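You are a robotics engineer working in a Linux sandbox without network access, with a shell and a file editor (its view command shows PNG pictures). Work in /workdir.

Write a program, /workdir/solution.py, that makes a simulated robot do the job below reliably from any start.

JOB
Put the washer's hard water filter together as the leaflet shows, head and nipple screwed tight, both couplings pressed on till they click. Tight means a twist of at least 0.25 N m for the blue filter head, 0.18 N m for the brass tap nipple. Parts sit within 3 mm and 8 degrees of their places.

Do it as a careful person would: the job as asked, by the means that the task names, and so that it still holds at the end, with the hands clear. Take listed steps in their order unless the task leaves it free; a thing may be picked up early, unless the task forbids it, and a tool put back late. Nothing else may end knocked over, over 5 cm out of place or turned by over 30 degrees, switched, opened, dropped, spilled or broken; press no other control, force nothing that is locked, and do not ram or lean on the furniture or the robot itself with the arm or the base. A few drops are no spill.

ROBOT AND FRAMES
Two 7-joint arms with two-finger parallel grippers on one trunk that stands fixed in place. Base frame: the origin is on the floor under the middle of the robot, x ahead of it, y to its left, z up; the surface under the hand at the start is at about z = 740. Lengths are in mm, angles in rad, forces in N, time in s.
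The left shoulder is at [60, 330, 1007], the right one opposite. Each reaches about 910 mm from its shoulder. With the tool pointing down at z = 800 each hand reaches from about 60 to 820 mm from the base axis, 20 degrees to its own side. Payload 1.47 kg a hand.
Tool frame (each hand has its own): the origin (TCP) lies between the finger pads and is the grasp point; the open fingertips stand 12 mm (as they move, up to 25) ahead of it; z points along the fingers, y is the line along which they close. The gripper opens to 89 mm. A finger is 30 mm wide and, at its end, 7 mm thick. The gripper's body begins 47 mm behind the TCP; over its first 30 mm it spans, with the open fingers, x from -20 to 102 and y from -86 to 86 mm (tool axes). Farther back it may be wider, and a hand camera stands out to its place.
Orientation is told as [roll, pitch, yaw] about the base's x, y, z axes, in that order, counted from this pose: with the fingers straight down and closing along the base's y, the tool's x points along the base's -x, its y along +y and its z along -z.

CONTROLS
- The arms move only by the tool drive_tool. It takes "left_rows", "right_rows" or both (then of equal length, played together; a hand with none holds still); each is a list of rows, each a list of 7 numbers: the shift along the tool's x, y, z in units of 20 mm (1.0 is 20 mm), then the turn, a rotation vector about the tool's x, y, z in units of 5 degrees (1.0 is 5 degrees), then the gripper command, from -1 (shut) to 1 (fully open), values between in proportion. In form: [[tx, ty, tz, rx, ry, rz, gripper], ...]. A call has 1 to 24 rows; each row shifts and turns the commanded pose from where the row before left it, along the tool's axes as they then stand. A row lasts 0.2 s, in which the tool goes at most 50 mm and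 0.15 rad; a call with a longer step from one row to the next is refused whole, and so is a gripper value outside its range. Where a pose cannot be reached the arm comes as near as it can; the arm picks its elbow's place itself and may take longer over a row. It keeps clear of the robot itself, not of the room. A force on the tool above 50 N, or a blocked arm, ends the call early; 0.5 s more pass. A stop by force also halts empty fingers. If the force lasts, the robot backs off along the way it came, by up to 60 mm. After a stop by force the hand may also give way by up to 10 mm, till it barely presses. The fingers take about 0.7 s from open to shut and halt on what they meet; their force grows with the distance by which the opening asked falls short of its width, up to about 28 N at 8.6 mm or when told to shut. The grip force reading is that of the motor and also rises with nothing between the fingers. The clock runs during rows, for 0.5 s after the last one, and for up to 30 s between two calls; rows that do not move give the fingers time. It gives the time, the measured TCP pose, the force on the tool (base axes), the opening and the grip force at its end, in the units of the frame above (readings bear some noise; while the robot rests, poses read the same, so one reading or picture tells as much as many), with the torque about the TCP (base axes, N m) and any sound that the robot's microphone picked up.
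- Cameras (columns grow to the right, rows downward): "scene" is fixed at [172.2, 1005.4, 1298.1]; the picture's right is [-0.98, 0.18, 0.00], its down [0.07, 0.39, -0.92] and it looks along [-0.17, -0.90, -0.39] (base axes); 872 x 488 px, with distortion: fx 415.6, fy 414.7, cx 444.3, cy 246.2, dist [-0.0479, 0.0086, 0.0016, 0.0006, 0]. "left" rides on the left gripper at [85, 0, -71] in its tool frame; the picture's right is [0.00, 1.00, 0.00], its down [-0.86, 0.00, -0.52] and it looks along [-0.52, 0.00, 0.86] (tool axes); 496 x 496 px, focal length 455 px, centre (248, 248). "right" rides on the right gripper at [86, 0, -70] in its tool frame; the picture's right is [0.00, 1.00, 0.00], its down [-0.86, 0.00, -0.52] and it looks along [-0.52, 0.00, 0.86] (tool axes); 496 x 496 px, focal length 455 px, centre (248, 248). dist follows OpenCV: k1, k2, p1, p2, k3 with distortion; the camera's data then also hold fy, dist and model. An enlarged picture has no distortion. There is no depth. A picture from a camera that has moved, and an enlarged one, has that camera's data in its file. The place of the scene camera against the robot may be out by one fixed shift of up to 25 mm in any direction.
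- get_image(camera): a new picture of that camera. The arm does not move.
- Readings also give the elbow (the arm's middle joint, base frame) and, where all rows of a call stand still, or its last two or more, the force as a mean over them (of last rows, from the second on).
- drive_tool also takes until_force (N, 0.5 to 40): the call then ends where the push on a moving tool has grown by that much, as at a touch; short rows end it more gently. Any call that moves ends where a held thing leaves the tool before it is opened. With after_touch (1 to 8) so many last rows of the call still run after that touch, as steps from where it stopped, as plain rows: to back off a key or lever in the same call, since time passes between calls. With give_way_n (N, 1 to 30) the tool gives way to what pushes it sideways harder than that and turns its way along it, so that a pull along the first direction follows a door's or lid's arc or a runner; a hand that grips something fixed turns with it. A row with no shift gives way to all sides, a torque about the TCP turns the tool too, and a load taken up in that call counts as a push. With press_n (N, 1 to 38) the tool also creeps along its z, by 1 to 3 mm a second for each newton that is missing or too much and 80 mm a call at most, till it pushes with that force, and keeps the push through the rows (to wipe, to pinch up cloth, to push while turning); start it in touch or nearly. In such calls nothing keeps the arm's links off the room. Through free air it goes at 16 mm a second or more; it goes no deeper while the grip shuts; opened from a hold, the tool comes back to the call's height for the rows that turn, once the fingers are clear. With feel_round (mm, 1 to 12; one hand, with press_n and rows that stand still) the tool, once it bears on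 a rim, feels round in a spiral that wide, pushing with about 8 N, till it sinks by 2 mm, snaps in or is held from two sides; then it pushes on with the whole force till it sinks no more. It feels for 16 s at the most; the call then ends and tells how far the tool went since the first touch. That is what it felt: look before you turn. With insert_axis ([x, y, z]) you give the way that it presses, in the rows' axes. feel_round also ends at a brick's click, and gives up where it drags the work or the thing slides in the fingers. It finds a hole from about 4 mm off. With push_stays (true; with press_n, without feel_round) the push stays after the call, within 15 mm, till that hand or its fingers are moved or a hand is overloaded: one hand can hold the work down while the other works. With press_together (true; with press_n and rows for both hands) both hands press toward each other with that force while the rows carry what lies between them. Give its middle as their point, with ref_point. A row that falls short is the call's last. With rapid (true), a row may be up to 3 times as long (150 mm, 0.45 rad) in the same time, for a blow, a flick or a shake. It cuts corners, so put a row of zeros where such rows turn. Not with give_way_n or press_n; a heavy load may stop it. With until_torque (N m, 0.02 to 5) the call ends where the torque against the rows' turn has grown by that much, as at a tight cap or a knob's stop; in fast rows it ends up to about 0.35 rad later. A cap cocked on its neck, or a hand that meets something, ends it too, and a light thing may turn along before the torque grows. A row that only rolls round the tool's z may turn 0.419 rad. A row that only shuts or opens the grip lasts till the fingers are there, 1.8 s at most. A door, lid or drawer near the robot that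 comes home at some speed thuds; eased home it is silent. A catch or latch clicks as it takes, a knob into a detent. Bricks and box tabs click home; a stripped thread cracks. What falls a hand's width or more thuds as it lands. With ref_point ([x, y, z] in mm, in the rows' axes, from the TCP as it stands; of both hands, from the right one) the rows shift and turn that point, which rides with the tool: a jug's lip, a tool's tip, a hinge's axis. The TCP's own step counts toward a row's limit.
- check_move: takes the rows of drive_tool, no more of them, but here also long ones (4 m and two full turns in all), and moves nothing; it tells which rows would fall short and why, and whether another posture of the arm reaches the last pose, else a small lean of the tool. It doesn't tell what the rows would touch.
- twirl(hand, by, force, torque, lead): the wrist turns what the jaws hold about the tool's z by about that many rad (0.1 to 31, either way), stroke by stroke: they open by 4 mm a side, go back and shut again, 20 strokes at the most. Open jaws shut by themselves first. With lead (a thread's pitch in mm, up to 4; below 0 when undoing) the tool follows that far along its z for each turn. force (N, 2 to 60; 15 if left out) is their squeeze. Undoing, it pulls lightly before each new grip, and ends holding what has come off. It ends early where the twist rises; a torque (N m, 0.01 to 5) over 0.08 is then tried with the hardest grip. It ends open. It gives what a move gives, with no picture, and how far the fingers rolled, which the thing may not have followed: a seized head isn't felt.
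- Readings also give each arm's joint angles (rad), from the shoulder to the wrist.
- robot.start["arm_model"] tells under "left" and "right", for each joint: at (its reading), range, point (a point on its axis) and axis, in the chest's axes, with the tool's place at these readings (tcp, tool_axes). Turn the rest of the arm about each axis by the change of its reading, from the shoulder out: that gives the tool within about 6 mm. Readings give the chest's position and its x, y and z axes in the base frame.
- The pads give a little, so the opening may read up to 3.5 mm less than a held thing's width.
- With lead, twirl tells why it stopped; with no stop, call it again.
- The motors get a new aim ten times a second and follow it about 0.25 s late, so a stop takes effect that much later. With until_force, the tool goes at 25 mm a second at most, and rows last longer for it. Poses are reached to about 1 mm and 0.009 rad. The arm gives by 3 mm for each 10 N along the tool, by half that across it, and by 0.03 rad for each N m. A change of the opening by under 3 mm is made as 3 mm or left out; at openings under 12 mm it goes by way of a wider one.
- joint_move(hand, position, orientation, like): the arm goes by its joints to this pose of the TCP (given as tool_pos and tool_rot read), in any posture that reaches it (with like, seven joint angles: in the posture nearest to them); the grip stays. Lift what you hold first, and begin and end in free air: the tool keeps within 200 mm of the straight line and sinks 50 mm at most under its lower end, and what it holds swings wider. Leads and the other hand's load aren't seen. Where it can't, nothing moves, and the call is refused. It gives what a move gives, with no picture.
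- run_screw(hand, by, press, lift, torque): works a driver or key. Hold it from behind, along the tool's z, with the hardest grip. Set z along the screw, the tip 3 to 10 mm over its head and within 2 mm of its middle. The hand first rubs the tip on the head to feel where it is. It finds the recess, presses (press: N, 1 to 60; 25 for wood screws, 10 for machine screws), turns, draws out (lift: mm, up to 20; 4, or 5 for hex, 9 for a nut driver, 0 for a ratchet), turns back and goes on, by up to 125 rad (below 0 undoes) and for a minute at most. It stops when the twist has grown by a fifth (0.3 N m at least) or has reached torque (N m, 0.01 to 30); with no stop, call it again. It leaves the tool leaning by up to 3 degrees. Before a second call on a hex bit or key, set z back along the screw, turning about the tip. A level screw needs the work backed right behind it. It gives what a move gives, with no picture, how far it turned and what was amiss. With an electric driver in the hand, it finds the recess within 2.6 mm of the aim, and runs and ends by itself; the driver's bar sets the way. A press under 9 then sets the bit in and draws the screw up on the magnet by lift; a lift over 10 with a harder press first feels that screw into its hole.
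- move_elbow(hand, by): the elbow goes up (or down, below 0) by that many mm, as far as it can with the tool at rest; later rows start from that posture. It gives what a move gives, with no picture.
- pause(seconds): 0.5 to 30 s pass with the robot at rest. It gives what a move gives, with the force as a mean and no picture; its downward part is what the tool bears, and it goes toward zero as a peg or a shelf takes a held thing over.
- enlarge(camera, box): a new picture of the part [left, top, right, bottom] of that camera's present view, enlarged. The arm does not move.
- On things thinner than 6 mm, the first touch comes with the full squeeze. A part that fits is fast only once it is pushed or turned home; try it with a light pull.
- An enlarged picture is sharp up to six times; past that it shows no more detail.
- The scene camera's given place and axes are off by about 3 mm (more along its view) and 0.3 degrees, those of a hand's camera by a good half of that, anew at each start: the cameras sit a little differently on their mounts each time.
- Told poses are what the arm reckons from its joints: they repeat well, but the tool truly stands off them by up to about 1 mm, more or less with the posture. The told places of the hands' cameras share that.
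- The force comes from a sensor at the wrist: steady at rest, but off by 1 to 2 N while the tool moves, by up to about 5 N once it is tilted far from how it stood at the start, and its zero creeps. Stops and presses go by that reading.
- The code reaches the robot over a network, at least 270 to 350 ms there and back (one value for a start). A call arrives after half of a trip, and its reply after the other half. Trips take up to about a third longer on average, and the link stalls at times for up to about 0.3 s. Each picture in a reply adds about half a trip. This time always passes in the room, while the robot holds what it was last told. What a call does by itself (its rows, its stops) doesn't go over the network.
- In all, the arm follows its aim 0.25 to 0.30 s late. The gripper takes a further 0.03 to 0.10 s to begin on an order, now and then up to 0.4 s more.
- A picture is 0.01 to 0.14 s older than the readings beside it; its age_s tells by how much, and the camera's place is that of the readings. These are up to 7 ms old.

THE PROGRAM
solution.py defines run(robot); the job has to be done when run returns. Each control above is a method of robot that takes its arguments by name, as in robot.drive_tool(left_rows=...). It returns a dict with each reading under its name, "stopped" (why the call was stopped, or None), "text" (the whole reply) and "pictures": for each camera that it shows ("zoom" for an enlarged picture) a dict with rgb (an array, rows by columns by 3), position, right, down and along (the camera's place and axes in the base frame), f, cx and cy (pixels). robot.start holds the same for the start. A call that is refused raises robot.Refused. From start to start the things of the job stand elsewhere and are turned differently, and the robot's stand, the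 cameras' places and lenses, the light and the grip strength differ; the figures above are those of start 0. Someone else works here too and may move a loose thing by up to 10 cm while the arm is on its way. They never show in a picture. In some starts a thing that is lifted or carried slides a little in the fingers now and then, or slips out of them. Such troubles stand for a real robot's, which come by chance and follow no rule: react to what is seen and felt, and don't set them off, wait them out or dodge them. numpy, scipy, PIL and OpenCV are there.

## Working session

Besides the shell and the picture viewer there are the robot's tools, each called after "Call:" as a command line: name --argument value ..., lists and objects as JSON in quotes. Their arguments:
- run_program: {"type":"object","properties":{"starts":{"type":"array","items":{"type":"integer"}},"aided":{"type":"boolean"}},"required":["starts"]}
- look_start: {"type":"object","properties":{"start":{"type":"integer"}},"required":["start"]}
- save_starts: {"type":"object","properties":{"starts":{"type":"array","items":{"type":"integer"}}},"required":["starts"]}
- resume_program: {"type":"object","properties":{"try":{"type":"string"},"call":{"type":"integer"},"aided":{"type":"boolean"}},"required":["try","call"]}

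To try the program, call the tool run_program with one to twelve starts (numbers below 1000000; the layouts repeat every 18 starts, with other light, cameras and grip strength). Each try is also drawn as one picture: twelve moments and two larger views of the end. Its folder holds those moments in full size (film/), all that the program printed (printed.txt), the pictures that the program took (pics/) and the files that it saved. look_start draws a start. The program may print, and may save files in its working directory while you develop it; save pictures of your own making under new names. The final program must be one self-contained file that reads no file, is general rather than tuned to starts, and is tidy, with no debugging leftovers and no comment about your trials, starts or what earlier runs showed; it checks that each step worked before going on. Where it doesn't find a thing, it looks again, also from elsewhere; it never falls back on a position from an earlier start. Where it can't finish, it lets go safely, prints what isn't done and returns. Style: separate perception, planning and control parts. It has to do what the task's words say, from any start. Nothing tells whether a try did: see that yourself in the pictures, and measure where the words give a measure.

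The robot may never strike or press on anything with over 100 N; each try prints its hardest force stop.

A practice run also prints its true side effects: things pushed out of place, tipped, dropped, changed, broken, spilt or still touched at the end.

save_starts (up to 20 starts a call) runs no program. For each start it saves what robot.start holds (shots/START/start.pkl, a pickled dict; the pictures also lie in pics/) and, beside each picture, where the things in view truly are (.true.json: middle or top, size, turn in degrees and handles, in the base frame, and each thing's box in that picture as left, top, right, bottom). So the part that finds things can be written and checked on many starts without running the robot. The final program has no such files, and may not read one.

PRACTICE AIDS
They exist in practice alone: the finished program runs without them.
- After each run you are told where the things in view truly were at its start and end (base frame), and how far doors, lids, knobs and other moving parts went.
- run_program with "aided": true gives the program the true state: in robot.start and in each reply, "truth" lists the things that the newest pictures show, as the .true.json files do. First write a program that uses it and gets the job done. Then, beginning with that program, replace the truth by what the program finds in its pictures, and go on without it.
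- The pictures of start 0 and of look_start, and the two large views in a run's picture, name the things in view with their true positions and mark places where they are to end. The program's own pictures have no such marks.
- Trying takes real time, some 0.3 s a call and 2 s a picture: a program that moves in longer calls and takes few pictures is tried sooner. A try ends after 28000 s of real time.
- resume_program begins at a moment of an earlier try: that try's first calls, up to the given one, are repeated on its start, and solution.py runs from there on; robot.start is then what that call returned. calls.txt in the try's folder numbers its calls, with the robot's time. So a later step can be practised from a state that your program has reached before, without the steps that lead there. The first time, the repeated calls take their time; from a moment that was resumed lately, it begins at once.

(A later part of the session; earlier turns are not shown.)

```bash
cd /workdir; sed -n 268,356p src/3_planning.py; cat src/5_job.py
```

```text
    """The leans at which to take a thing that isn't upright and the tilts at which to let it go, in degrees.

    Let go aslant, a thing rights itself; a disc does so even from its edge. The head takes two turns from its top.
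    """
    if not thing.capsized:
        return range(25, 61, 5), (6, 14)
    if thing.part is not HEAD:
        return (45, 64, 67), (70, 74)
    return ((10, 20, 30, 40), (132,)) if thing.tilt > 160 * DEG else ((30, 40, 50, 60), (36, 44))


def shifting_grasps(hand, thing):
    """All the grasps with which a thing could be carried as it rests."""
    if thing.upright:
        for lean in (0,) if thing.part is RING else (0, -10, 10, -20):
            yield from top_grasps(hand, thing, lean * DEG)
    elif not thing.capsized:
        for side in (0, -10, 10, -18, 18):
            yield from side_grasps(hand, thing, np.arange(-30, 31, 10) * DEG, side * DEG)
    if thing.part is not RING:
        yield from corner_grasps(hand, thing, np.array([0, 30, 45, 60]) * DEG)


def cheapest(options, costs, what):
    if not len(options) or not np.isfinite(np.min(costs)):
        raise NoWay(f"no way to {what}")
    return options[int(np.argmin(costs))]


class Planner:
    """Chooses poses and routes that the arms reach and that keep clear of everything."""

    def __init__(self, world, hands):
        self.world, self.hands = world, hands
        self.dead_ends = []  # hands and poses that have not worked

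    def clearance(self, hand, angles, opening, poses=None, load=None, ignore=(), landing=False):
        """The least gap round hand, load and arm in each posture.

        Goal `poses` count on the other arm being parked. In a `landing` fingers and load may come to the table.
        """
        other = next(h for h in self.hands if h is not hand)
        places, frames = hand.arm.forward(angles)[:2]
        if poses is not None:
            places, frames = np.array([pose.p for pose in poses]), np.array([pose.R for pose in poses])
        fingers, body = hand_points(round(opening))
        carried = load.pose.apply(outline_points(load.part)) if load else np.zeros((0, 3))
        points = places[:, None] + np.vstack([body, fingers, carried]) @ frames.transpose(0, 2, 1)
        centres, radii = hand.arm.balls(angles)
        its_centres, its_radii = other.arm.balls(other.joints[None] if poses is None else other.arm.parked)
        between = np.linalg.norm(centres[:, :, None] - its_centres, axis=3) - radii[:, None] - its_radii
        centres, radii = centres[:, :-3], radii[:-3]
        gaps = [points[:, :len(body) if landing else None, 2] - TABLE, self.world.room.clearance(points),
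                centres[..., 2] - TABLE - radii, between.min(2) - ARMS_APART,
                ARM_GAP_WORTH * (self.world.room.clearance(centres) - radii)]
        lowest = points[..., 2].min(0)
        for x, y, radius, top in self.world.posts(ignore):
            low = points[:, lowest < top + 40]
            beside, above = np.hypot(low[..., 0] - x, low[..., 1] - y) - radius, low[..., 2] - top
            gaps.append(np.where((beside > 0) & (above > 0), np.hypot(beside, above), np.maximum(beside, above)))
            beside, above = np.hypot(centres[..., 0] - x, centres[..., 1] - y), np.maximum(centres[..., 2] - top, 0)
            gaps.append(np.hypot(beside, above) - radii - radius)
        return np.min([gap.min(1, initial=np.inf) for gap in gaps], 0)

    def rate(self, hand, poses, opening, least=3.0, **surroundings):
        """How awkward each pose is for the hand: inf where it is out of reach or has too little room."""
        angles, costs = hand.arm.solve(poses)
        places, frames = np.array([pose.p for pose in poses]), np.array([pose.R for pose in poses])
        costs += 6 * ramp(-hand.arm.side * places[:, 1], 180, 380)
        for end in (pose for its_hand, pose in self.dead_ends if its_hand is hand):
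            costs += 25 * ((np.linalg.norm(places - end.p, axis=1) < 40) & (np.sum(frames * end.R, (1, 2)) > 2.6))
        some = np.flatnonzero(np.isfinite(costs))
        if len(some):
            gaps = self.clearance(hand, angles[some], opening, [poses[i] for i in some], **surroundings)
            costs[some] += np.where(gaps < least, np.inf, 12 * np.exp(-np.maximum(gaps, 0) / 11))
        return costs

    def rate_landings(self, hand, poses, opening, ignore=(), load=None):
        """As `rate`, for poses to which the hand comes along its fingers."""
        costs = self.rate(hand, poses, opening, ignore=ignore, load=load, landing=True)
        for distance, least in ((STANDOFF / 2, 3.0), (STANDOFF, 8.0)):
            some = np.flatnonzero(np.isfinite(costs))
            if len(some):
                standoffs = [backed_off(poses[i], distance) for i in some]
                costs[some] += 0.3 * self.rate(hand, standoffs, opening, least, ignore=ignore)
        return costs

    def ranked(self, grasps):
        """Those of the grasps that can be made, the easiest first."""
# =====================================================================================
# The job
# =====================================================================================


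class Job:
    """Works through the leaflet, checking each step and trying it again if need be."""

    TRIES = 12

    def __init__(self, robot):
        link = Link(robot)
        self.world = World()
        self.planner = Planner(self.world, (Hand(link, "left"), Hand(link, "right")))
        self.mover = Mover(self.planner)
        self.scout = Scout(self.world, self.mover)
        self.worker = Worker(self.world, self.mover, self.scout)
        self.done = []
        self.fetches = Counter()

    def persist(self, action, *arguments):
        """Do something, making things safe and starting it anew after each mishap."""
        tries = 0.0
        while tries < self.TRIES:
            try:
                return action(*arguments)
            except Replan:
                tries += 0.3
            except Trouble as trouble:
                tries += 1.0
                print(f"Trying again: {trouble}.")
                self.tidy(self.worker.make_safe)
        raise Trouble("too many tries")

    @staticmethod
    def tidy(action, *arguments):
        try:
            action(*arguments)
        except Trouble as trouble:
            print(f"While clearing up: {trouble}.")

    def station_bowl(self):
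        """See to it that the bowl stands where both hands can work on it."""
        bowl = self.scout.locate(BOWL)
        moved = self.world.station is None or level_distance(bowl.pose.p, self.world.station) > 15
        if moved and NIPPLE not in self.world.fast:
            move = self.planner.move_to_station()
            if move:
                self.worker.move(*move)
            self.world.station = self.world.things[BOWL].pose.p

    def make_room(self, part):
        """Take the bowl away from a part that may lie against it."""
        base = self.world.things[BOWL].pose.apply([20, 0, 0])
        if not self.scout.search(part) or level_distance(self.world.things[part].middle, base) < 110:
            self.worker.move(*self.planner.move_to_station(elsewhere=True))
            self.world.last_seen[part] = base

    def find(self, step):
        """Make sure that the part is known to be on the table, or on its seat, where it may have fallen."""
        part = step.part
        self.fetches[part] += 1
        if self.fetches[part] % 3 == 0:
            self.make_room(part)
        if not self.scout.search(part):
            if not (self.scout.peer_in(step)[0] if step.drops_in else self.scout.inspect(step).match > FAIR_MATCH):
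                raise Trouble(f"the {part.name} is nowhere to be seen")
            self.world.fitted[part] = step.lodged

    def fetch(self, step):
        """Get the part into a hand, upright; stand it up or shift it first if it needs that."""
        for _ in range(4):
            thing = self.scout.locate(step.part)
            grasp = self.planner.grasp_to_fit(thing, step) if thing.upright else None
            if grasp:
                self.scout.calibrate(grasp.hand)
                self.worker.take(grasp)
                return grasp.hand
            try:
                move = self.planner.prepare(thing)
            except NoWay:
                self.world.forget(step.part)
                raise
            self.worker.move(*move)
        raise Trouble(f"the {step.part.name} does not stay upright")

    def missing(self, part):
        """A part is not on its seat: take note of it and have the step done anew."""
        del self.world.fitted[part]
        raise Trouble(f"the {part.name} is not on its seat")

    def settle_in(self, step):
        """See to it that a part which drops into a hollow has done so."""
        for _ in range(4):
            shows, sticks_out = self.scout.peer_in(step)
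            if not shows and self.scout.search(step.part):
                self.missing(step.part)
            if not sticks_out:
                return
            self.worker.tamp(step)
        raise Trouble(f"the {step.part.name} does not drop in")

    def work_home(self, step):
        """Screw or press a part on its seat till it is fast and is seen to be home.

        A coupling whose click went unheard counts as fast once further presses no longer move it.
        """
        part = step.part
        for turns in range(4):
            seen = self.scout.inspect(step)
            if seen.match < FAIR_MATCH:
                seen = self.scout.inspect(step)
            if seen.match < FAIR_MATCH:
                self.missing(part)
            height = self.world.fitted[part] = max(seen.pose.p[2] - TABLE, step.home)
            fast = part is RING or part in self.world.fast or step.clicks and turns > 1
            if fast and height < step.home + (5.5 if step.clicks else 3) and seen.tilt < 8 * DEG:
                return
            if seen.tilt > 27 * DEG or turns and (part is RING or step.pitch and height > step.lodged - 2):
                self.worker.take_off(step, seen)
                raise Trouble(f"the {part.name} sat askew")
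            if part is RING:
                self.worker.smooth_down(step, seen)
            elif step.pitch:
                self.station_bowl()
                self.worker.screw(step)
            else:
                self.worker.press_again(step, seen)
        raise Trouble(f"the {part.name} does not go home")

    def fit(self, step):
        """One step of the leaflet: put the part on its seat, work it home and see that it is."""
        part = step.part
        self.worker.unload()
        self.scout.locate(BOWL)
        if part not in self.world.fitted:
            self.find(step)
        if part not in self.world.fitted:
            self.station_bowl()
            self.scout.calibrate(self.worker.right)
            self.worker.seat(self.fetch(step), step)
        if step.drops_in:
            self.settle_in(step)
        else:
            self.work_home(step)
        self.world.fitted[part] = step.home

    def run(self):
        try:
            self.persist(self.scout.survey)
            for step in LEAFLET[len(self.done):]:
                self.persist(self.fit, step)
                self.done.append(step)
        except Trouble as trouble:
            print(f"Giving up: {trouble}.")
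        for hand in self.planner.hands:
            self.tidy(self.mover.park, hand)
        undone = [step.part.name for step in LEAFLET if step not in self.done]
        print(f"Not fitted: {', '.join(undone)}." if undone else "The filter is put together.")


def run(robot):
    Job(robot).run()
```

```bash
cd /workdir; sed -n 1,330p src/4_control.py
```

```text
# =====================================================================================
# Control
# =====================================================================================

FULLY_OPEN = 89.0
TOUCH, PROD, NUDGE, PRESS = 3.5, 8.0, 12.0, 38.0  # N
BOWL_WEIGHT = 2.4  # N, with what is in it
SNUG = 3.6  # how far the ring is drawn back against the neck
SIGHT_BIAS = 0.7  # a held part sits this much nearer the camera than it seems to, against a seat farther off


class Refusal(Trouble):
    """The robot would not make a move."""


class Link:
    """The line to the robot; it keeps the newest readings and counts the clicks that are heard."""

    def __init__(self, robot):
        self.robot, self.reading, self.clicks = robot, robot.start, 0

    def call(self, control, **arguments):
        try:
            reply = getattr(self.robot, control)(**arguments)
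        except self.robot.Refused as refusal:
            raise Refusal(f"{control} was refused: {refusal}") from None
        if "left_tool_pos" in reply:
            self.reading = reply
        self.clicks += any(sound in reply["text"] for sound in ("click", "snap"))
        return reply


class Hand:
    """One arm with its gripper and camera. `aim` is the commanded pose, `load` what it holds."""

    def __init__(self, link, side):
        self.link, self.side = link, side
        start = link.reading
        self.arm = Arm(start["arm_model"][side], Pose(np.array(start["chest position"], float), np.transpose(start["chest axes"])))
        self.lens = Lens(start["pictures"][side], self.pose)
        self.aim, self.asked = self.pose, min(self.opening, FULLY_OPEN)
        self.load = None
        self.steadying = False

    def _read(self, name):
        return np.array(self.link.reading[f"{self.side}_{name}"], float)

    @property
    def pose(self):
        return Pose(self._read("tool_pos"), Rotation.from_euler("xyz", self._read("tool_rot")).as_matrix() @ TOOL_DOWN)

    @property
    def opening(self):
        return float(self._read("opening"))

    @property
    def joints(self):
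        return self._read("joint angles")

    @property
    def load_height(self):
        return float((self.pose @ self.load.pose).p[2] - TABLE)

    def view(self, focus, radius=None, past_load=True):
        """A picture: the whole view, or an enlargement of a ball round the focus."""
        if radius is None:
            picture = self.link.call("get_image", camera=self.side)["pictures"][self.side]
        else:
            box = self.lens.box_round(self.pose, focus, radius)
            picture = self.link.call("enlarge", camera=self.side, box=box)["pictures"]["zoom"]
        if self.lens.cast is None:
            self.lens.learn_cast(picture)
        view = View(picture, self.lens, self.pose, self.opening, focus)
        if self.load and past_load:
            view.cover((view.tool @ self.load.pose).apply(outline_points(self.load.part)), 1.5)
        return view

    def weigh(self):
        """The downward pull on the wrist."""
        self.link.call("pause", seconds=0.5)
        return -float(self._read("wrist_force")[2])

    @property
    def slack(self):
        """Whether the fingers have closed in as far as they were asked to."""
        return self.opening < self.asked + 1.5

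    def _check_load(self):
        if self.load and self.slack:
            raise Trouble(f"the {self.load.part.name} has slipped")

    def follow(self, poses, **guards):
        """Go through the poses, one row each; return the robot's replies."""
        replies = []
        for first in range(0, len(poses), 24):
            batch = poses[first:first + 24]
            steps = [start.inverse() @ end for start, end in zip([self.aim, *batch], batch)]
            rows = [[*map(float, step.p / 20), *map(float, turn_between(np.eye(3), step.R) / (5 * DEG)),
                     float(2 * self.asked / FULLY_OPEN - 1)] for step in steps]
            replies.append(self.link.call("drive_tool", **{f"{self.side}_rows": rows}, **guards))
            strayed = np.linalg.norm(self.pose.p - batch[-1].p) > 3 and "until_force" not in guards
            self.aim = self.pose if replies[-1]["stopped"] or strayed else batch[-1]
            self._check_load()
            if replies[-1]["stopped"]:
                break
        return replies

    @staticmethod
    def line(start, goal, step):
        rotation = turn_between(start.R, goal.R)
        count = int(max(np.linalg.norm(goal.p - start.p) / step, np.linalg.norm(rotation) / 0.14)) + 1
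        return [Pose(start.p + k * (goal.p - start.p), turn(k * rotation) @ start.R) for k in np.arange(1, count + 1) / count]

    def slide(self, goal, step=20.0):
        """Go straight to the goal, through free air."""
        stopped = self.follow(self.line(self.aim, goal, step))[-1]["stopped"]
        if stopped:
            raise Trouble(stopped)

    def withdraw(self):
        self.slide(backed_off(self.aim), 12.0)

    def feel(self, goal, slow=10.0, force=TOUCH):
        """Go straight toward the goal, the last stretch slowly; tell whether something was touched."""
        way = goal.p - self.aim.p
        brink = goal.shifted(-unit(way) * slow)
        quick = self.line(self.aim, brink, 10.0) if np.linalg.norm(way) > slow + 2 else []
        poses = quick + (self.line(brink if quick else self.aim, goal, 1.3) if slow or not quick else [])
        return bool(self.follow(poses, until_force=force)[-1]["stopped"])

    def trim(self, goal):
        """Go to the goal and take up what the arm falls short of it by; tell whether the way was free."""
        if self.feel(goal, 0.0, 6.0):
            return False
        short = goal.p - self.pose.p
        if np.linalg.norm(short[:2]) > 0.25:
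            self.slide(self.aim.shifted(short))
        return True

    def swing(self, goal, angles):
        """Go to the goal by the joints."""
        reply = self.link.call("joint_move", hand=self.side, position=goal.p.tolist(), like=angles.tolist(),
                               orientation=Rotation.from_matrix(goal.R @ TOOL_DOWN).as_euler("xyz").tolist())
        self.aim = self.pose if reply["stopped"] else goal
        self._check_load()
        if reply["stopped"]:
            raise Trouble(reply["stopped"])

    def twirl(self, twist, pitch):
        """Screw down what stands between the fingers, by a good turn; tell whether it is tight."""
        reply = self.link.call("twirl", hand=self.side, by=8.0, force=20, torque=twist, lead=pitch)
        self.aim, self.asked = self.pose, min(self.opening, FULLY_OPEN)
        return "rose to the torque" in reply["text"]

    def open_to(self, width):
        if abs(width - self.asked) > 1:
            self.asked = float(np.clip(width, 0, FULLY_OPEN))
            self.follow([self.aim])

    def close_on(self, width):
        """Squeeze something this wide; tell whether it is there."""
        self.open_to(max(width - 11, 4.5))
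        return max(width - 4.5, self.asked + 1.5) < self.opening < width + 3.5

    def let_go(self, width):
        self.load = None
        self.open_to(width)


class Mover:
    """Takes the hands about the room."""

    def __init__(self, planner):
        self.planner, self.hands = planner, planner.hands

    def _go(self, hand, goal):
        if np.linalg.norm(goal.p - hand.pose.p) < 2 and np.linalg.norm(turn_between(hand.pose.R, goal.R)) < 0.03:
            return
        for height in (TABLE, *CROSSING_HEIGHTS[1:]):
            for route in islice(self.planner.routes(hand, goal, height), 3):
                with suppress(Refusal):
                    for pose, angles in route:
                        hand.swing(pose, angles)
                    return
        self.planner.dead_ends.append((hand, goal))
        raise NoWay(f"no clear way for the {hand.side} hand")

    def park(self, hand):
        self._go(hand, hand.arm.parking)

    def travel(self, hand, goal):
        """Take a hand to the goal, with the other one out of the way unless it is needed."""
        other = next(h for h in self.hands if h is not hand)
        if not other.steadying:
            try:
                self.park(other)
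            except NoWay:
                self.park(hand)
                self.park(other)
        self._go(hand, goal)


class Scout:
    """Points the cameras at things and keeps the world up to date with what they show."""

    SURVEY = ((500, 130, 185), (480, -130, 175), (440, -410, 150), (660, -300, 165))

    def __init__(self, world, mover):
        self.world, self.mover, self.hands = world, mover, mover.hands
        self.sides = cycle((70 * DEG, 100 * DEG, 50 * DEG))
        self.hard_to_see = set()

    def _take_up(self, hands, target, distance, slope, heading):
        """Bring one of the hands to where its camera looks at the target."""
        hand, pose = self.mover.planner.viewpoint(hands, target, distance, slope, heading)
        if not hand.load:
            hand.open_to(FULLY_OPEN)
        self.mover.travel(hand, pose)
        return hand

    def _view_from(self, target, distance, slope, heading):
        hand = self._take_up(self.hands[:1] if target[1] > 60 else self.hands[1:], target, distance, slope, heading)
        return hand, hand.view(target)

    def _recognise(self, hand, view, wanted, fallen):
        """Look closely at each spot that might be a wanted part, and keep the best sighting of each."""
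        things = self.world.things
        loose = [step.part for step in LEAFLET if step.part not in self.world.fitted]
        for thing in things.values():
            for piece in () if thing.part in wanted else convex_pieces(thing.part):
                view.cover(thing.pose.apply(piece))

        def vacant(place):
            taken = [thing.middle for thing in things.values() if thing.match > SURE_MATCH or thing.part not in wanted]
            return self.world.room.holds(place) and all(level_distance(place, other) > 22 for other in taken)

        guesses = [guess for part in wanted for guess in detect(view, part, vacant, fallen)]
        visited = []
        for guess in sorted(guesses, key=BY_MATCH, reverse=True):
            needed = things[guess.part].match - 0.1 if guess.part in things else 0.3
            if guess.match < needed or not vacant(guess.middle) or any(level_distance(guess.middle, v) < 20 for v in visited):
                continue
            visited.append(guess.middle)
            best = identify(hand.view(guess.middle, 95 if guess.part is BOWL else 48), guess, loose, fallen)
            if best.part in wanted and best.match > (things[best.part].match if best.part in things else GOOD_MATCH):
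                things[best.part] = best

    def survey(self):
        """Look over the whole table."""
        for x, y, heading in self.SURVEY:
            hand, view = self._view_from(np.array([x, y, TABLE]), 560, 66 * DEG, heading * DEG)
            self.world.room.add(view)
            self._recognise(hand, view, [BOWL] + [step.part for step in LEAFLET], fallen=False)
        if not self.world.things:
            raise Trouble("none of the parts is to be seen")
        self.world.room.measure(self.world.things.values())
        self.world.things = {part: thing for part, thing in self.world.things.items() if self.world.room.holds(thing.middle)}

    def search(self, part):
        """Look for a part whose place isn't known, where it was and then everywhere; tell whether it is found."""
        things = self.world.things
        if part in things:
            return True
        lookouts = [(self.world.last_seen[part], 400, 70, 180)] if part in self.world.last_seen else []
        lookouts += [((x, y), 560, 66, heading) for x, y, heading in self.SURVEY]
        lookouts += [((x, y), 430, 60, 180 - np.sign(y) * 60) for x in (380, 620) for y in (-380, -130, 130)]
        for looks, (place, distance, slope, heading) in enumerate(lookouts):
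            with suppress(Trouble):
                hand, view = self._view_from(at_height(place, TABLE), distance, slope * DEG, heading * DEG)
                self._recognise(hand, view, [part], fallen=True)
            if part in things and (things[part].match > SURE_MATCH or looks >= len(self.SURVEY)):
                break
        return part in things

    def locate(self, part):
        if not self.search(part):
            raise Trouble(f"the {part.name} is nowhere to be seen")
        return self.world.things[part]

    def confirm(self, hand, part):
        """Look at a part from where the hand is; it has to be about where it was."""
        thing = self.world.things[part]
        focus, radius = (thing.pose.apply([15, 0, 35]), 85) if part is BOWL else (thing.middle, part.shape.radius + 28)
        seen = recheck(hand.view(focus, radius), thing)
        if seen.match < (0.28 if level_distance(seen.middle, thing.middle) < 5 else GOOD_MATCH):
            self.world.forget(part)
            raise Trouble(f"the {part.name} is not where it was")
        self.world.things[part] = seen
        return seen

    def sight_landmark(self, hand, part=None):
        """Measure where the seat for this part is, and put the bowl there."""
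        for again in (False, True):
            if again or part is GREY_COUPLING:
                self.confirm(hand, BOWL)
            landmark = self.world.landmark(part)
            view = hand.view(landmark.middle, landmark.part.shape.radius + 14)
            seen = fit_landmark(view, landmark)
            if seen.match > 0.42:
                self.world.shift_bowl(seen.pose.p - landmark.pose.p)
                return view, seen
        raise Hidden(f"the {landmark.part.name} does not show clearly")

    def sight_load(self, hand):
        """Measure how the held part sits between the fingers; if that fails, it is to be gripped anew, once."""
        held = Thing(hand.load.part, hand.pose @ hand.load.pose)
        seen = fit_in_hand(hand.view(held.middle, held.part.shape.radius + 20, past_load=False), hand.load)
        if seen.match > POOR_MATCH:
            hand.load = seen
        elif held.part not in self.hard_to_see:
            self.hard_to_see.add(held.part)
            raise Trouble(f"the {held.part.name} does not show clearly in the hand")

    def calibrate(self, hand):
        """Learn how the hand's camera truly sits, from opposite views of the top of the filter."""
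        if hand.lens.calibrated:
            return
        landmark = self.world.landmark()
        top = landmark.pose.p + UP * (landmark.part.shape.height + 16)
        hand.open_to(FULLY_OPEN)
        sightings = []
        for pose in self.mover.planner.opposite_views(hand, top):
            self.mover.travel(hand, pose)
            if not sightings:
                self.confirm(hand, BOWL)
            view, seen = self.sight_landmark(hand)
            sightings.append((view, seen.middle))
        hand.lens.calibrate(sightings)
        if not hand.lens.calibrated:
            raise Trouble("the views of the bowl do not agree")
```

```bash
cd /workdir; sed -n 330,630p src/4_control.py
```

```text
            raise Trouble("the views of the bowl do not agree")

    def _nearest_hand(self, point):
        return min(self.hands, key=lambda hand: np.linalg.norm(hand.pose.p - point))

    def peer_in(self, step):
        """Look into a part's hollow from above; tell whether the part shows, and whether it sticks out."""
        self.locate(BOWL)
        mouth = self.world.seat(step.part, step.mouth).pose.p
        hand = self._nearest_hand(mouth)
        self._take_up([hand], mouth, 190, 62 * DEG, heading_of(hand.pose.R[:, 0]))
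        try:
            self.sight_landmark(hand)
        except Hidden:
            return True, True
        home, mouth = (self.world.seat(step.part, height) for height in (step.home, step.mouth))
        view = hand.view((home.middle + mouth.pose.p) / 2, (step.mouth - step.home) / 3 + 25)
        on_rim = step.part is WASHER and paint_share(view, mouth.pose.apply(Solid.around(13.0, 0.0, HEADINGS)), RED) > 0.14
        return on_rim or (shows_ribs if step.part is STRAINER else shows_paint)(view, home), on_rim

    def inspect(self, step):
        """The part as it sits on its seat, seen from the side; each look is from another side than the last."""
        bowl = self.locate(BOWL)
        seat = self.world.seat(step.part, (step.home + step.mouth) / 2)
        hand = self._nearest_hand(seat.middle)
        self._take_up([hand], (seat.middle + bowl.middle) / 2, 260, 35 * DEG, bowl.heading + next(self.sides))
        if level_distance(self.confirm(hand, BOWL).pose.p, bowl.pose.p) > 6 or step.part is not GREY_COUPLING:
            seat = self.world.seat(step.part, (step.home + step.mouth) / 2)
        view = hand.view(seat.middle, (step.mouth - step.home + step.part.shape.height) / 3 + step.part.shape.radius + 8)
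        if step.part is RING:
            return fit_ring(view, self.world.seat(RING, step.home))
        return fit_height(view, seat, step.home - 3, step.mouth + 4)


class Worker:
    """Handles the parts: takes, sets down, seats, screws and presses them."""

    SEARCH = np.array([(0, 0), (-1.1, 0), (1.1, 0), (0, 1.1), (0, -1.1), (2.3, 0), (-2.2, 0), (0, 0)])

    def __init__(self, world, mover, scout):
        self.world, self.mover, self.scout, self.planner = world, mover, scout, mover.planner
        self.left, self.right = mover.hands

    def _close_in(self, hand, pose, width, part):
        """From the standoff, come in along the fingers and grip."""
        hand.slide(backed_off(pose, STANDOFF - 15))
        barred = hand.feel(pose, 5.0, 5.0) and np.linalg.norm(hand.pose.p - pose.p) > 2
        if barred or not hand.close_on(width):
            self.planner.dead_ends.append((hand, pose))
            raise Trouble(f"the fingers {'met something on their way to' if barred else 'missed'} the {part.name}")

    def take(self, grasp):
        """Make the grasp, after a close look, and lift the thing a little."""
        hand, part = grasp.hand, grasp.load.part
        believed = self.world.things[part]
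        hand.open_to(min(hand.asked, grasp.opening))
        self.mover.travel(hand, backed_off(grasp.pose))
        hand.open_to(grasp.opening)
        seen = self.scout.confirm(hand, part)
        swivel = wrap(seen.heading - believed.heading)
        if np.linalg.norm(seen.middle - believed.middle) > 9 or max(abs(swivel), abs(seen.tilt - believed.tilt)) > 10 * DEG:
            raise Replan
        correction = Pose(at_height(seen.middle, believed.middle[2]), tilted(swivel)) @ Pose(-believed.middle, np.eye(3))
        pose = correction @ grasp.pose
        self._close_in(hand, pose, grasp.width, part)
        if part is RING and seen.raised and self.world.rest is None:
            self.world.rest = seen.middle
        short = hand.pose.inverse().apply(pose.p) * [part is not RING, 0, 1]
        hand.load = replace(grasp.load, pose=grasp.load.pose.shifted(short))
        if part is not BOWL:
            self.world.forget(part)
        hand.slide(hand.aim.shifted(UP * 28), 10.0)

    def set_down(self, hand, goal, leeway=np.inf):
        """Lower the load till it touches, which it may do too soon by the leeway, and let go."""
        pose = goal.pose @ hand.load.pose.inverse()
        self.mover.travel(hand, pose.shifted(UP * 28))
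        hand.feel(pose.shifted(-UP * 6), 12.0)
        if hand.pose.p[2] > pose.p[2] + leeway:
            self.world.uneven += [(*post[:2], post[2] + 20, TABLE) for post in self.world.posts_of(goal)]
            raise Trouble(f"the {goal.part.name} met something where it was to stand")
        part, width = hand.load.part, hand.opening
        self.world.things[part] = come_to_rest(goal)
        hand.let_go(width + (10 if part is RING else 18))
        hand.withdraw()

    def move(self, grasp, goals_for):
        """Take a thing and set it down at the best of the goals."""
        self.take(grasp)
        bowl = grasp.load.part is BOWL
        if not bowl:
            self.scout.sight_load(grasp.hand)
        self.set_down(grasp.hand, self.planner.landing(grasp.hand, goals_for), 4.0 if bowl else 15.0)

    def _line_up(self, hand, step):
        """Wait over the seat, measure seat and load, and give the pose that puts one on the other."""
        for _ in range(3):
            poses, costs = self.planner.seatings(hand, step, hand.load, hand.opening)
            costs += [0.3 * np.linalg.norm(turn_between(hand.pose.R, pose.R)) for pose in poses]
            self.mover.travel(hand, cheapest(poses, costs, f"fit the {step.part.name}").shifted(HOVER * UP))
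            self.scout.sight_landmark(hand, step.part)
            self.scout.sight_load(hand)
            axis = hand.pose.R @ hand.load.pose.z
            if angle_between(axis, UP) < 8 * DEG:
                axes = turn(np.cross(axis, UP) / np.sinc(angle_between(axis, UP) / np.pi)) @ hand.pose.R
                return Pose(self.world.seat(step.part, step.mouth).pose.p - axes @ hand.load.pose.p, axes)
        raise Trouble(f"the {step.part.name} does not hang straight")

    @staticmethod
    def _lift_off(hand, unladen, height):
        """Lift the held part off its seat and tell whether it came; if the bowl hangs on, that is set down again."""
        hand.slide(hand.aim.shifted(UP * 7), 3.0)
        if hand.weigh() > unladen + 0.55 * BOWL_WEIGHT:
            hand.feel(hand.aim.shifted(-UP * 14), 99.0)
            return False
        hand.slide(hand.aim.shifted(UP * (height - hand.load_height)), 10.0)
        return True

    @staticmethod
    def _push(step, tries):
        """How hard to lower a part: a push on the rim would tip the washer, and a tipped washer takes a push to flatten."""
        if step.pitch:
            return TOUCH if tries < 2 else PROD
        return TOUCH if step.part is WASHER else NUDGE

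    def _lower_in(self, hand, step):
        """Lower the held part into its seat, trying places round about if it meets the rim."""
        depth = step.mouth - step.lodged
        for tries, offset in enumerate(self.SEARCH - [0.0 if step.clicks else SIGHT_BIAS, 0.0]):
            mouth = self._line_up(hand, step)
            unladen = hand.weigh()
            if hand.trim(mouth.shifted(mouth.R[:, :2] @ offset + 5 * UP)):
                hand.feel(hand.aim.shifted(-UP * (5 + depth + 2)), 99.0, self._push(step, tries))
            if hand.load_height < step.lodged + 0.5 * depth + 0.2 or not self._lift_off(hand, unladen, step.mouth + HOVER):
                return
        raise Trouble(f"the {step.part.name} does not go into its seat")

    def _hook_on(self, hand, step):
        """Hook the ring's far side over the neck, draw it snug so that the held side is clear, and tip that down."""
        mouth = self._line_up(hand, step)
        middle = mouth.apply(hand.load.pose.p)
        far = unit(at_height(middle - mouth.apply(UP * finger_reach(RING.width)), 0.0))
        hook = middle + RING_BORE * far

        def hooked(tilt, out, up):
            return Pose(hook + out * far + up * UP, turn(np.cross(UP, far) * tilt * DEG)) @ mouth.shifted(-hook)

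        if not hand.trim(hooked(12, 4.0, 6.0)):
            raise Trouble("the sealing ring met something over the neck")
        hand.feel(hooked(12, 4.0, -3.0), 99.0)
        hand.slide(hooked(12, -SNUG, -3.0), 1.5)
        hand.follow([hooked(tilt, -SNUG, -3.0 - (12 - tilt) / 7) for tilt in range(11, 1, -1)], until_force=TOUCH)

    def _press_home(self, hand, step):
        """Press the held coupling down and ease off, till it clicks.

        The arm gives, so it aims below the seat; the bowl may slide a little under the push.
        """
        start, clicks = hand.pose, hand.link.clicks
        depth = hand.aim.p[2] - (hand.load_height - step.home + 17)
        for _ in range(3):
            hand.follow(hand.line(hand.aim, Pose(at_height(hand.aim.p, depth), hand.aim.R), 1.2), until_force=PRESS)
            hand.slide(hand.pose)
            if hand.link.clicks > clicks:
                self.world.fast.add(step.part)
                break
        self.world.shift_bowl(hand.pose.p - start.p)

    @staticmethod
    def _leave(hand):
        hand.let_go(hand.opening + 12)
        hand.withdraw()

    def seat(self, hand, step):
        """Put the held part on its seat, press it home if it is a coupling, and let go."""
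        if step.part is RING:
            self._hook_on(hand, step)
        else:
            self._lower_in(hand, step)
        if step.clicks:
            self._press_home(hand, step)
        elif step.drops_in:
            hand.slide(hand.pose.shifted(0.4 * UP))
        self.world.fitted[step.part] = step.lodged if step.pitch else step.home
        self._leave(hand)

    def _take_on_seat(self, grasp):
        hand = grasp.hand
        hand.open_to(grasp.width + 12)
        self.mover.travel(hand, backed_off(grasp.pose))
        unladen = hand.weigh()
        self._close_in(hand, grasp.pose, grasp.width, grasp.load.part)
        hand.load = grasp.load
        return hand, unladen

    def press_again(self, step, seen):
        """Take hold of a coupling on its seat and press it home."""
        hand, _ = self._take_on_seat(self.planner.grasp_on_seat(step, seen))
        self._press_home(hand, step)
        self._leave(hand)

    def take_off(self, step, seen):
        """Lift a part that sits askew off its seat and set it down on the table."""
        hand, unladen = self._take_on_seat(self.planner.grasp_on_seat(step, seen))
        if not self._lift_off(hand, unladen, step.mouth + 40):
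            self._leave(hand)
            return
        del self.world.fitted[step.part]
        self.world.fast.discard(step.part)
        self.scout.sight_load(hand)
        self.set_down(hand, self.planner.put_aside(hand))

    def _reach_down(self, height, opening, along=np.zeros(3)):
        """Lower the fingertips over the filter to this height, pushing down what is in their way."""
        hand, pose = self.planner.fingertips_at(self.world.seat(ROD, height).pose.p, opening, along)
        self.scout.calibrate(hand)
        hand.open_to(opening)
        self.mover.travel(hand, backed_off(pose))
        with suppress(Hidden):
            self.scout.sight_landmark(hand)
        if hand.trim(backed_off(fingers_at(self.world.seat(ROD, height).pose.p, pose.R, opening), 20.0)):
            hand.feel(backed_off(hand.aim, -20.0), 99.0, NUDGE)
        return hand

    def tamp(self, step):
        """Push a part that sticks out of its hollow down to the rim."""
        self._reach_down(step.mouth + 1, 13.0).withdraw()

    def smooth_down(self, step, ring):
        """With a finger on either side of the neck, push a ring that is wedged aslant down to its flange."""
        self._reach_down(step.home + RING.shape.height + 1, 2 * NECK_RADIUS + 3, level(ring.heading)).withdraw()

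    def steady_bowl(self):
        """Pinch the base with the left hand."""
        hand = self.left
        pose = self.planner.hold_pose(self.world.things[BOWL].pose)
        if not np.isfinite(self.planner.rate_landings(hand, [pose], HOLD_OPENING, [BOWL])[0]):
            raise Trouble("no way to hold the base")
        hand.open_to(HOLD_OPENING)
        self.mover.travel(hand, backed_off(pose))
        self._close_in(hand, self.planner.hold_pose(self.scout.confirm(hand, BOWL).pose), 2 * BASE_HALF_WIDTH, BOWL)
        hand.steadying = True

    def free_bowl(self):
        self.left.open_to(HOLD_OPENING)
        self.left.steadying = False
        self.left.withdraw()

    def screw(self, step):
        """With the base held, turn the part down its thread till it is tight."""
        hand, part = self.right, step.part

        def grip_point(height):
            return self.world.seat(part, height + part.tips + finger_reach(part.width)).pose.p

        self.steady_bowl()
        height = self.world.fitted[part]
        hand.open_to(part.width + 12)
        start = self.planner.screwing_grip(hand, grip_point(height))
        self.mover.travel(hand, backed_off(start))
        self.scout.sight_landmark(hand)
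        self._close_in(hand, Pose(grip_point(height), start.R), part.width, part)
        for _ in range(6):
            if hand.twirl(step.twist, step.pitch):
                self.world.fast.add(part)
                break
            height = max(height - step.pitch * 8.0 / (2 * np.pi), step.home)
            hand.slide(Pose(grip_point(height), tool_axes(heading_of(hand.pose.R[:, 0]))))
        self.world.fitted[part] = step.home
        hand.open_to(part.width + 12)
        hand.withdraw()
        self.mover.park(hand)
        self.free_bowl()

    def make_safe(self):
        """After a mishap: get the hands away from things, and put down what they still hold."""
        for hand in (self.right, self.left):
            if hand.load:
                load, slack, hand.load = hand.load, hand.slack, None
                self.world.last_seen[load.part] = hand.pose.p
                if slack:
                    hand.open_to(0)
                if hand.opening > 3:
                    hand.load = load
                elif load.part is BOWL:
                    self.world.forget(BOWL)
            elif hand.pose.p[2] < TABLE + 220:
                hand.open_to(hand.opening + 12)
            hand.steadying = False
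            if hand.pose.p[2] < TABLE + 220:
                hand.feel(backed_off(hand.aim, 55), 0.0, 15.0)
        self.unload()

    def unload(self):
        for hand in (self.right, self.left):
            if hand.load:
                self.scout.locate(BOWL)
                self.set_down(hand, self.planner.put_aside(hand))
```

```bash
cd /workdir; ls runs/051_start273 runs/051_start273/film | head -50; cat runs/051_start273/printed.txt | head -40; cat dev/ck.py dev/resume.sh dev/build.sh; cat dev/trace.py | head -120
```

```text
runs/051_start273:
calls.txt
ckpt.txt
film
film.png
fits.pkl
log.txt
pics
printed.txt
solution.py

runs/051_start273/film:
00_0s.png
01_28s.png
02_55s.png
03_78s.png
04_107s.png
05_138s.png
06_173s.png
07_222s.png
08_276s.png
09_327s.png
10_404s.png
11_496s.png
Trying again: the filter bowl is not where it was.
Trying again: the orange cartridge has slipped.
Trying again: no way to handle the orange cartridge.
Trying again: no way to handle the orange cartridge.
Trying again: no way to handle the orange cartridge.
Trying again: no way to handle the orange cartridge.
Trying again: no way to handle the orange cartridge.
Trying again: no way to handle the orange cartridge.
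Trying again: no way to handle the orange cartridge.
Trying again: no way to handle the orange cartridge.
Trying again: no way to handle the orange cartridge.
Trying again: no way to handle the orange cartridge.
Trying again: no way to handle the orange cartridge.
Giving up: too many tries.
Not fitted: orange cartridge, sealing ring, filter head, screen washer, tap nipple, yellow coupling, grey coupling.
"""load a checkpoint offline: job = load(run, call)"""
import pickle,glob,os,sys
os.chdir('/tmp')
for f in sorted(glob.glob('/workdir/src/[0-5]_*.py')): exec(compile(open(f).read(),f,'exec'))
exec(open('/workdir/dev/trace.py').read())
def load(run,call):
    blob=[l.split()[2] for l in open(f'/workdir/runs/{run}/ckpt.txt') if int(l.split()[0])==call][0]
    class Rob: start={}
    job=_loads(blob,Rob); r=Rob.start
    for h in job.planner.hands:
        r[h.side+'_tool_pos']=h.aim.p; r[h.side+'_tool_rot']=Rotation.from_matrix(h.aim.R@TOOL_DOWN).as_euler('xyz'); r[h.side+'_joint angles']=h.arm.solve([h.aim])[0][0]; r[h.side+'_opening']=h.asked
    return job
#!/bin/bash
# resume.sh run call [tries] [experiment.py]
cd /workdir; dev/build.sh ${3:-3} >/dev/null
awk -v n=$2 '$1==n{b=$3} END{if(b=="")exit 1; print "_BLOB = \"" b "\"; _N0 = " n}' runs/$1/ckpt.txt >> solution.py || echo NO CHECKPOINT
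[ -n "$4" ] && cat $4 >> solution.py; wc -c solution.py
#!/bin/bash
# usage: build.sh [tries]  (no argument: the clean program)
cd /workdir; cat src/[0-5]_*.py > solution.py
if [ -n "$1" ]; then cat dev/trace.py >> solution.py; echo "_TRIES = $1" >> solution.py; fi
python3 -c "import ast,sys; ast.parse(open('/workdir/solution.py').read())" && wc -l solution.py


# ---------------- dev trace ----------------
import pickle as _pk, time as _tm, traceback as _tb, json as _js
np.set_printoptions(precision=1, suppress=True, linewidth=200)
_L = open("log.txt", "w"); _S = {"n": 0, "pic": 0, "truth": {}, "fits": [], "depth": 0, "clock": 0}
_TN = {'steel strainer': STRAINER, 'white pleated cartridge': WHITE_CARTRIDGE, 'green divider': DIVIDER, 'orange descaler cartridge': ORANGE_CARTRIDGE, 'black sealing ring': RING, 'blue filter head': HEAD, 'red screen washer': WASHER, 'brass tap nipple': NIPPLE, 'yellow hose coupling': YELLOW_COUPLING, 'grey hose coupling': GREY_COUPLING, 'clear filter bowl': BOWL}
def _log(*a):
    print(f"{_S['n']:4d} {_S['clock']:6.1f}", *a, file=_L, flush=True)
_call = Link.call
def _traced(self, control, **k):
    try:
        r = _call(self, control, **k)
    except Trouble as e:
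        _log("REFUSED", control, k.get("hand"), np.array(k.get("position", 0)), np.array(k.get("orientation", 0)) / DEG, np.array(k.get("like", 0)), str(e)[24:]); raise
    _S["n"] += 1; _S["clock"] = r.get("clock", _S["clock"])
    if control in ("get_image", "enlarge"):
        _S["pic"] += 1
        t = r.get("truth") or []
        t = t["things"] if isinstance(t, dict) else t
        _S["truth"] = {_TN[x["name"]]: x for x in t if x["name"] in _TN}
        return r
    side = k.get("hand") or ("left" if "left_rows" in k else "right")
    extra = [l for l in r["text"].split("\n") if l and not l.startswith(("left_", "right_", "chest", "clock", "head pan", "left joints", "right joints"))]
    rows = k.get(side + "_rows"); R = Rotation.from_euler("xyz", r[side + "_tool_rot"]).as_matrix() @ TOOL_DOWN
    what = f"rows{len(rows)} g{(rows[-1][6] + 1) * 44.5:.0f}" + "".join(f" {a[6]}{v:.2g}" for a, v in k.items() if a.startswith("until")) if rows else control[:5]
    dq = f" dq{np.abs(np.array(k['like']) - r[side + '_joint angles']).max():.2f}" if "like" in k else ""
    _log("   ", side[0].upper(), what, r[side + "_tool_pos"], f"h{heading_of(R[:, 0]) / DEG:.0f} l{angle_between(-R[:, 2], UP) / DEG:.0f}{dq}", "F", r[side + "_wrist_force"], "T", r[side + "_wrist_torque"], "o", r[side + "_opening"], " | ".join(e[:18] if e.startswith("stopped in row") and "as was asked" in e else e[:170] for e in extra))
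    return r
Link.call = _traced
_vinit = View.__init__
def _vi(self, picture, lens, tool, opening, focus):
    self.rec = dict(pic=_S["pic"], mount=(lens.mount.p, lens.mount.R), cast=lens.cast, error=lens.error, calibrated=lens.calibrated, opening=opening, focus=focus, covers=None)
    self.truth = _S["truth"]; _vinit(self, picture, lens, tool, opening, focus); self.rec["covers"] = []; self.rec["shift"] = camera_pose(picture).p - self.told.p; self.rec["resid"] = (lens.offsets[-1], turn_between(tool.R, self.tool.R), tool.R)
View.__init__ = _vi
_vc = View.cover
def _cover(self, points, margin=0.0):
    if self.rec["covers"] is not None: self.rec["covers"].append((points, margin))
    _vc(self, points, margin)
View.cover = _cover
def _flat(t): return (t.part.name, t.pose.p, t.pose.R, t.match)
def _wrapfit(name):
    f = globals()[name]
    def g(view, thing, *a):
        _S["depth"] += 1
        try: out = f(view, thing, *a)
        finally: _S["depth"] -= 1
        if _S["depth"]: return out
        w, b = out, thing
        if name == "fit_in_hand": w, b = (Thing(t.part, view.tool @ t.pose) for t in (out, thing))
        part = BOWL if out.part in (FLANGE, SPIGOT, ROD) else out.part
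        t = view.truth.get(part); note = ""
        if t:
            c = np.array(t["centre"], float); m = w.middle
            if part is BOWL:
                c = c + (36 if out.part is SPIGOT else -20) * level(t["yaw"] * DEG); c[2] = m[2]
            note = f"err {m - c} true tilt {t['tilt']}" + (f" yaw {t['yaw']}" if part is BOWL else "")
        _log(f"  {name} p{view.rec['pic']} {out.part.name} m{out.match:.2f} at {w.middle} tilt {w.tilt / DEG:.1f} h{w.heading / DEG:.0f} moved {w.middle - b.middle}", note)
        _S["fits"].append(dict(view.rec, fn=name, thing=_flat(thing), args=() if name == "identify" else a, out=_flat(out), truth=t))
        return out
    globals()[name] = g
for _n in ("identify", "recheck", "fit_landmark", "fit_in_hand", "fit_height", "fit_ring"): _wrapfit(_n)
def _show(x):
    if isinstance(x, Step): return x.part.name
    if isinstance(x, Part): return x.name
    if isinstance(x, Hand): return x.side
    if isinstance(x, Thing): return f"{x.part.name}@{x.middle} t{x.tilt / DEG:.0f} h{x.heading / DEG:.0f}"
    if isinstance(x, Grasp): return f"{x.hand.side} {x.load.part.name} cost {x.cost:.1f}"
    return ""
def _wrapm(cls, name):
    f = getattr(cls, name)
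    def g(self, *a):
        _log(f"{name.upper()}", *map(_show, a))
        try: return f(self, *a)
        except Trouble as e:
            if not getattr(e, "told", 0): _log("TROUBLE", type(e).__name__, e); e.told = 1
            raise
    setattr(cls, name, g)
for _c, _ns in ((Job, "fit station_bowl make_room"), (Worker, "take set_down seat screw steady_bowl make_safe press_again tamp smooth_down take_off"), (Scout, "survey inspect")):
    for _n in _ns.split(): _wrapm(_c, _n)
_cal = Lens.calibrate
def _calib(self, s):
    r = _cal(self, s); _log("CALIBRATED", f"{r:.2f}", self.error[:3], self.error[3:] * 1000); return r
Lens.calibrate = _calib
# checkpoints
import io as _io, base64 as _b64, zlib as _zl
def _named():
    d = {k: v for k, v in globals().items() if isinstance(v, (Part, Step)) or (isinstance(v, type) and v.__module__ == Job.__module__)}
    d.update({f"step{i}": s for i, s in enumerate(LEAFLET)}); return d
def _dumps(job):
    ids = {id(v): k for k, v in _named().items()}; ids[id(job.planner.hands[0].link.robot)] = "robot"; ids[id(job.planner.hands[0].link.reading)] = "reading"
    ids[id(job.world.room.cells)] = "cells"; ids[id(job.world.room.colours)] = "colours"
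    class P(_pk.Pickler):
        def persistent_id(self, o): return ids.get(id(o))
    f = _io.BytesIO(); P(f).dump(job); return _b64.b64encode(_zl.compress(f.getvalue())).decode()
def _loads(blob, robot):
    d = dict(_named(), robot=robot, reading=robot.start, cells=Room().cells, colours=[])
    class U(_pk.Unpickler):
        def persistent_load(self, k): return d[k]
    return U(_io.BytesIO(_zl.decompress(_b64.b64decode(blob)))).load()
def _ckpt(cls, name):
    f = getattr(cls, name)
    def g(self, *a):
        if _S.get("job"): open("ckpt.txt", "a").write(f"{_S['n']} {name} {_dumps(_S['job'])}\n")
        return f(self, *a)
    setattr(cls, name, g)
for _c, _n in ((Job, "fit"), (Worker, "seat"), (Worker, "screw")): _ckpt(_c, _n)
_pi = Scout.peer_in
def _peer(self, step):
    out = _pi(self, step); t = _S["truth"].get(step.part); _log("PEER", step.part.name, out, t and (t["centre"], t["tilt"])); return out
Scout.peer_in = _peer
_sr = shows_ribs
def shows_ribs(view, strainer):
    pixels = np.round(view.project(strainer.pose.apply(Solid.around(15.0, 2.8, np.arange(0, 360, 4) * DEG)))).astype(int)
    _log(f"  ribs p{view.rec['pic']} {np.median(np.abs(np.diff(view.tone[..., 1][tuple(np.clip(pixels, 0, len(view.tone) - 1).T[::-1])]))):.2f}"); return _sr(view, strainer)
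_ps = paint_share
def paint_share(v, p, k):
    r = _ps(v, p, k); _S["depth"] or _log(f"  paint p{v.rec['pic']} {PAINTS[k]} {r:.2f}"); return r
_BLOB = None; _EXP = None
def run(robot):
```

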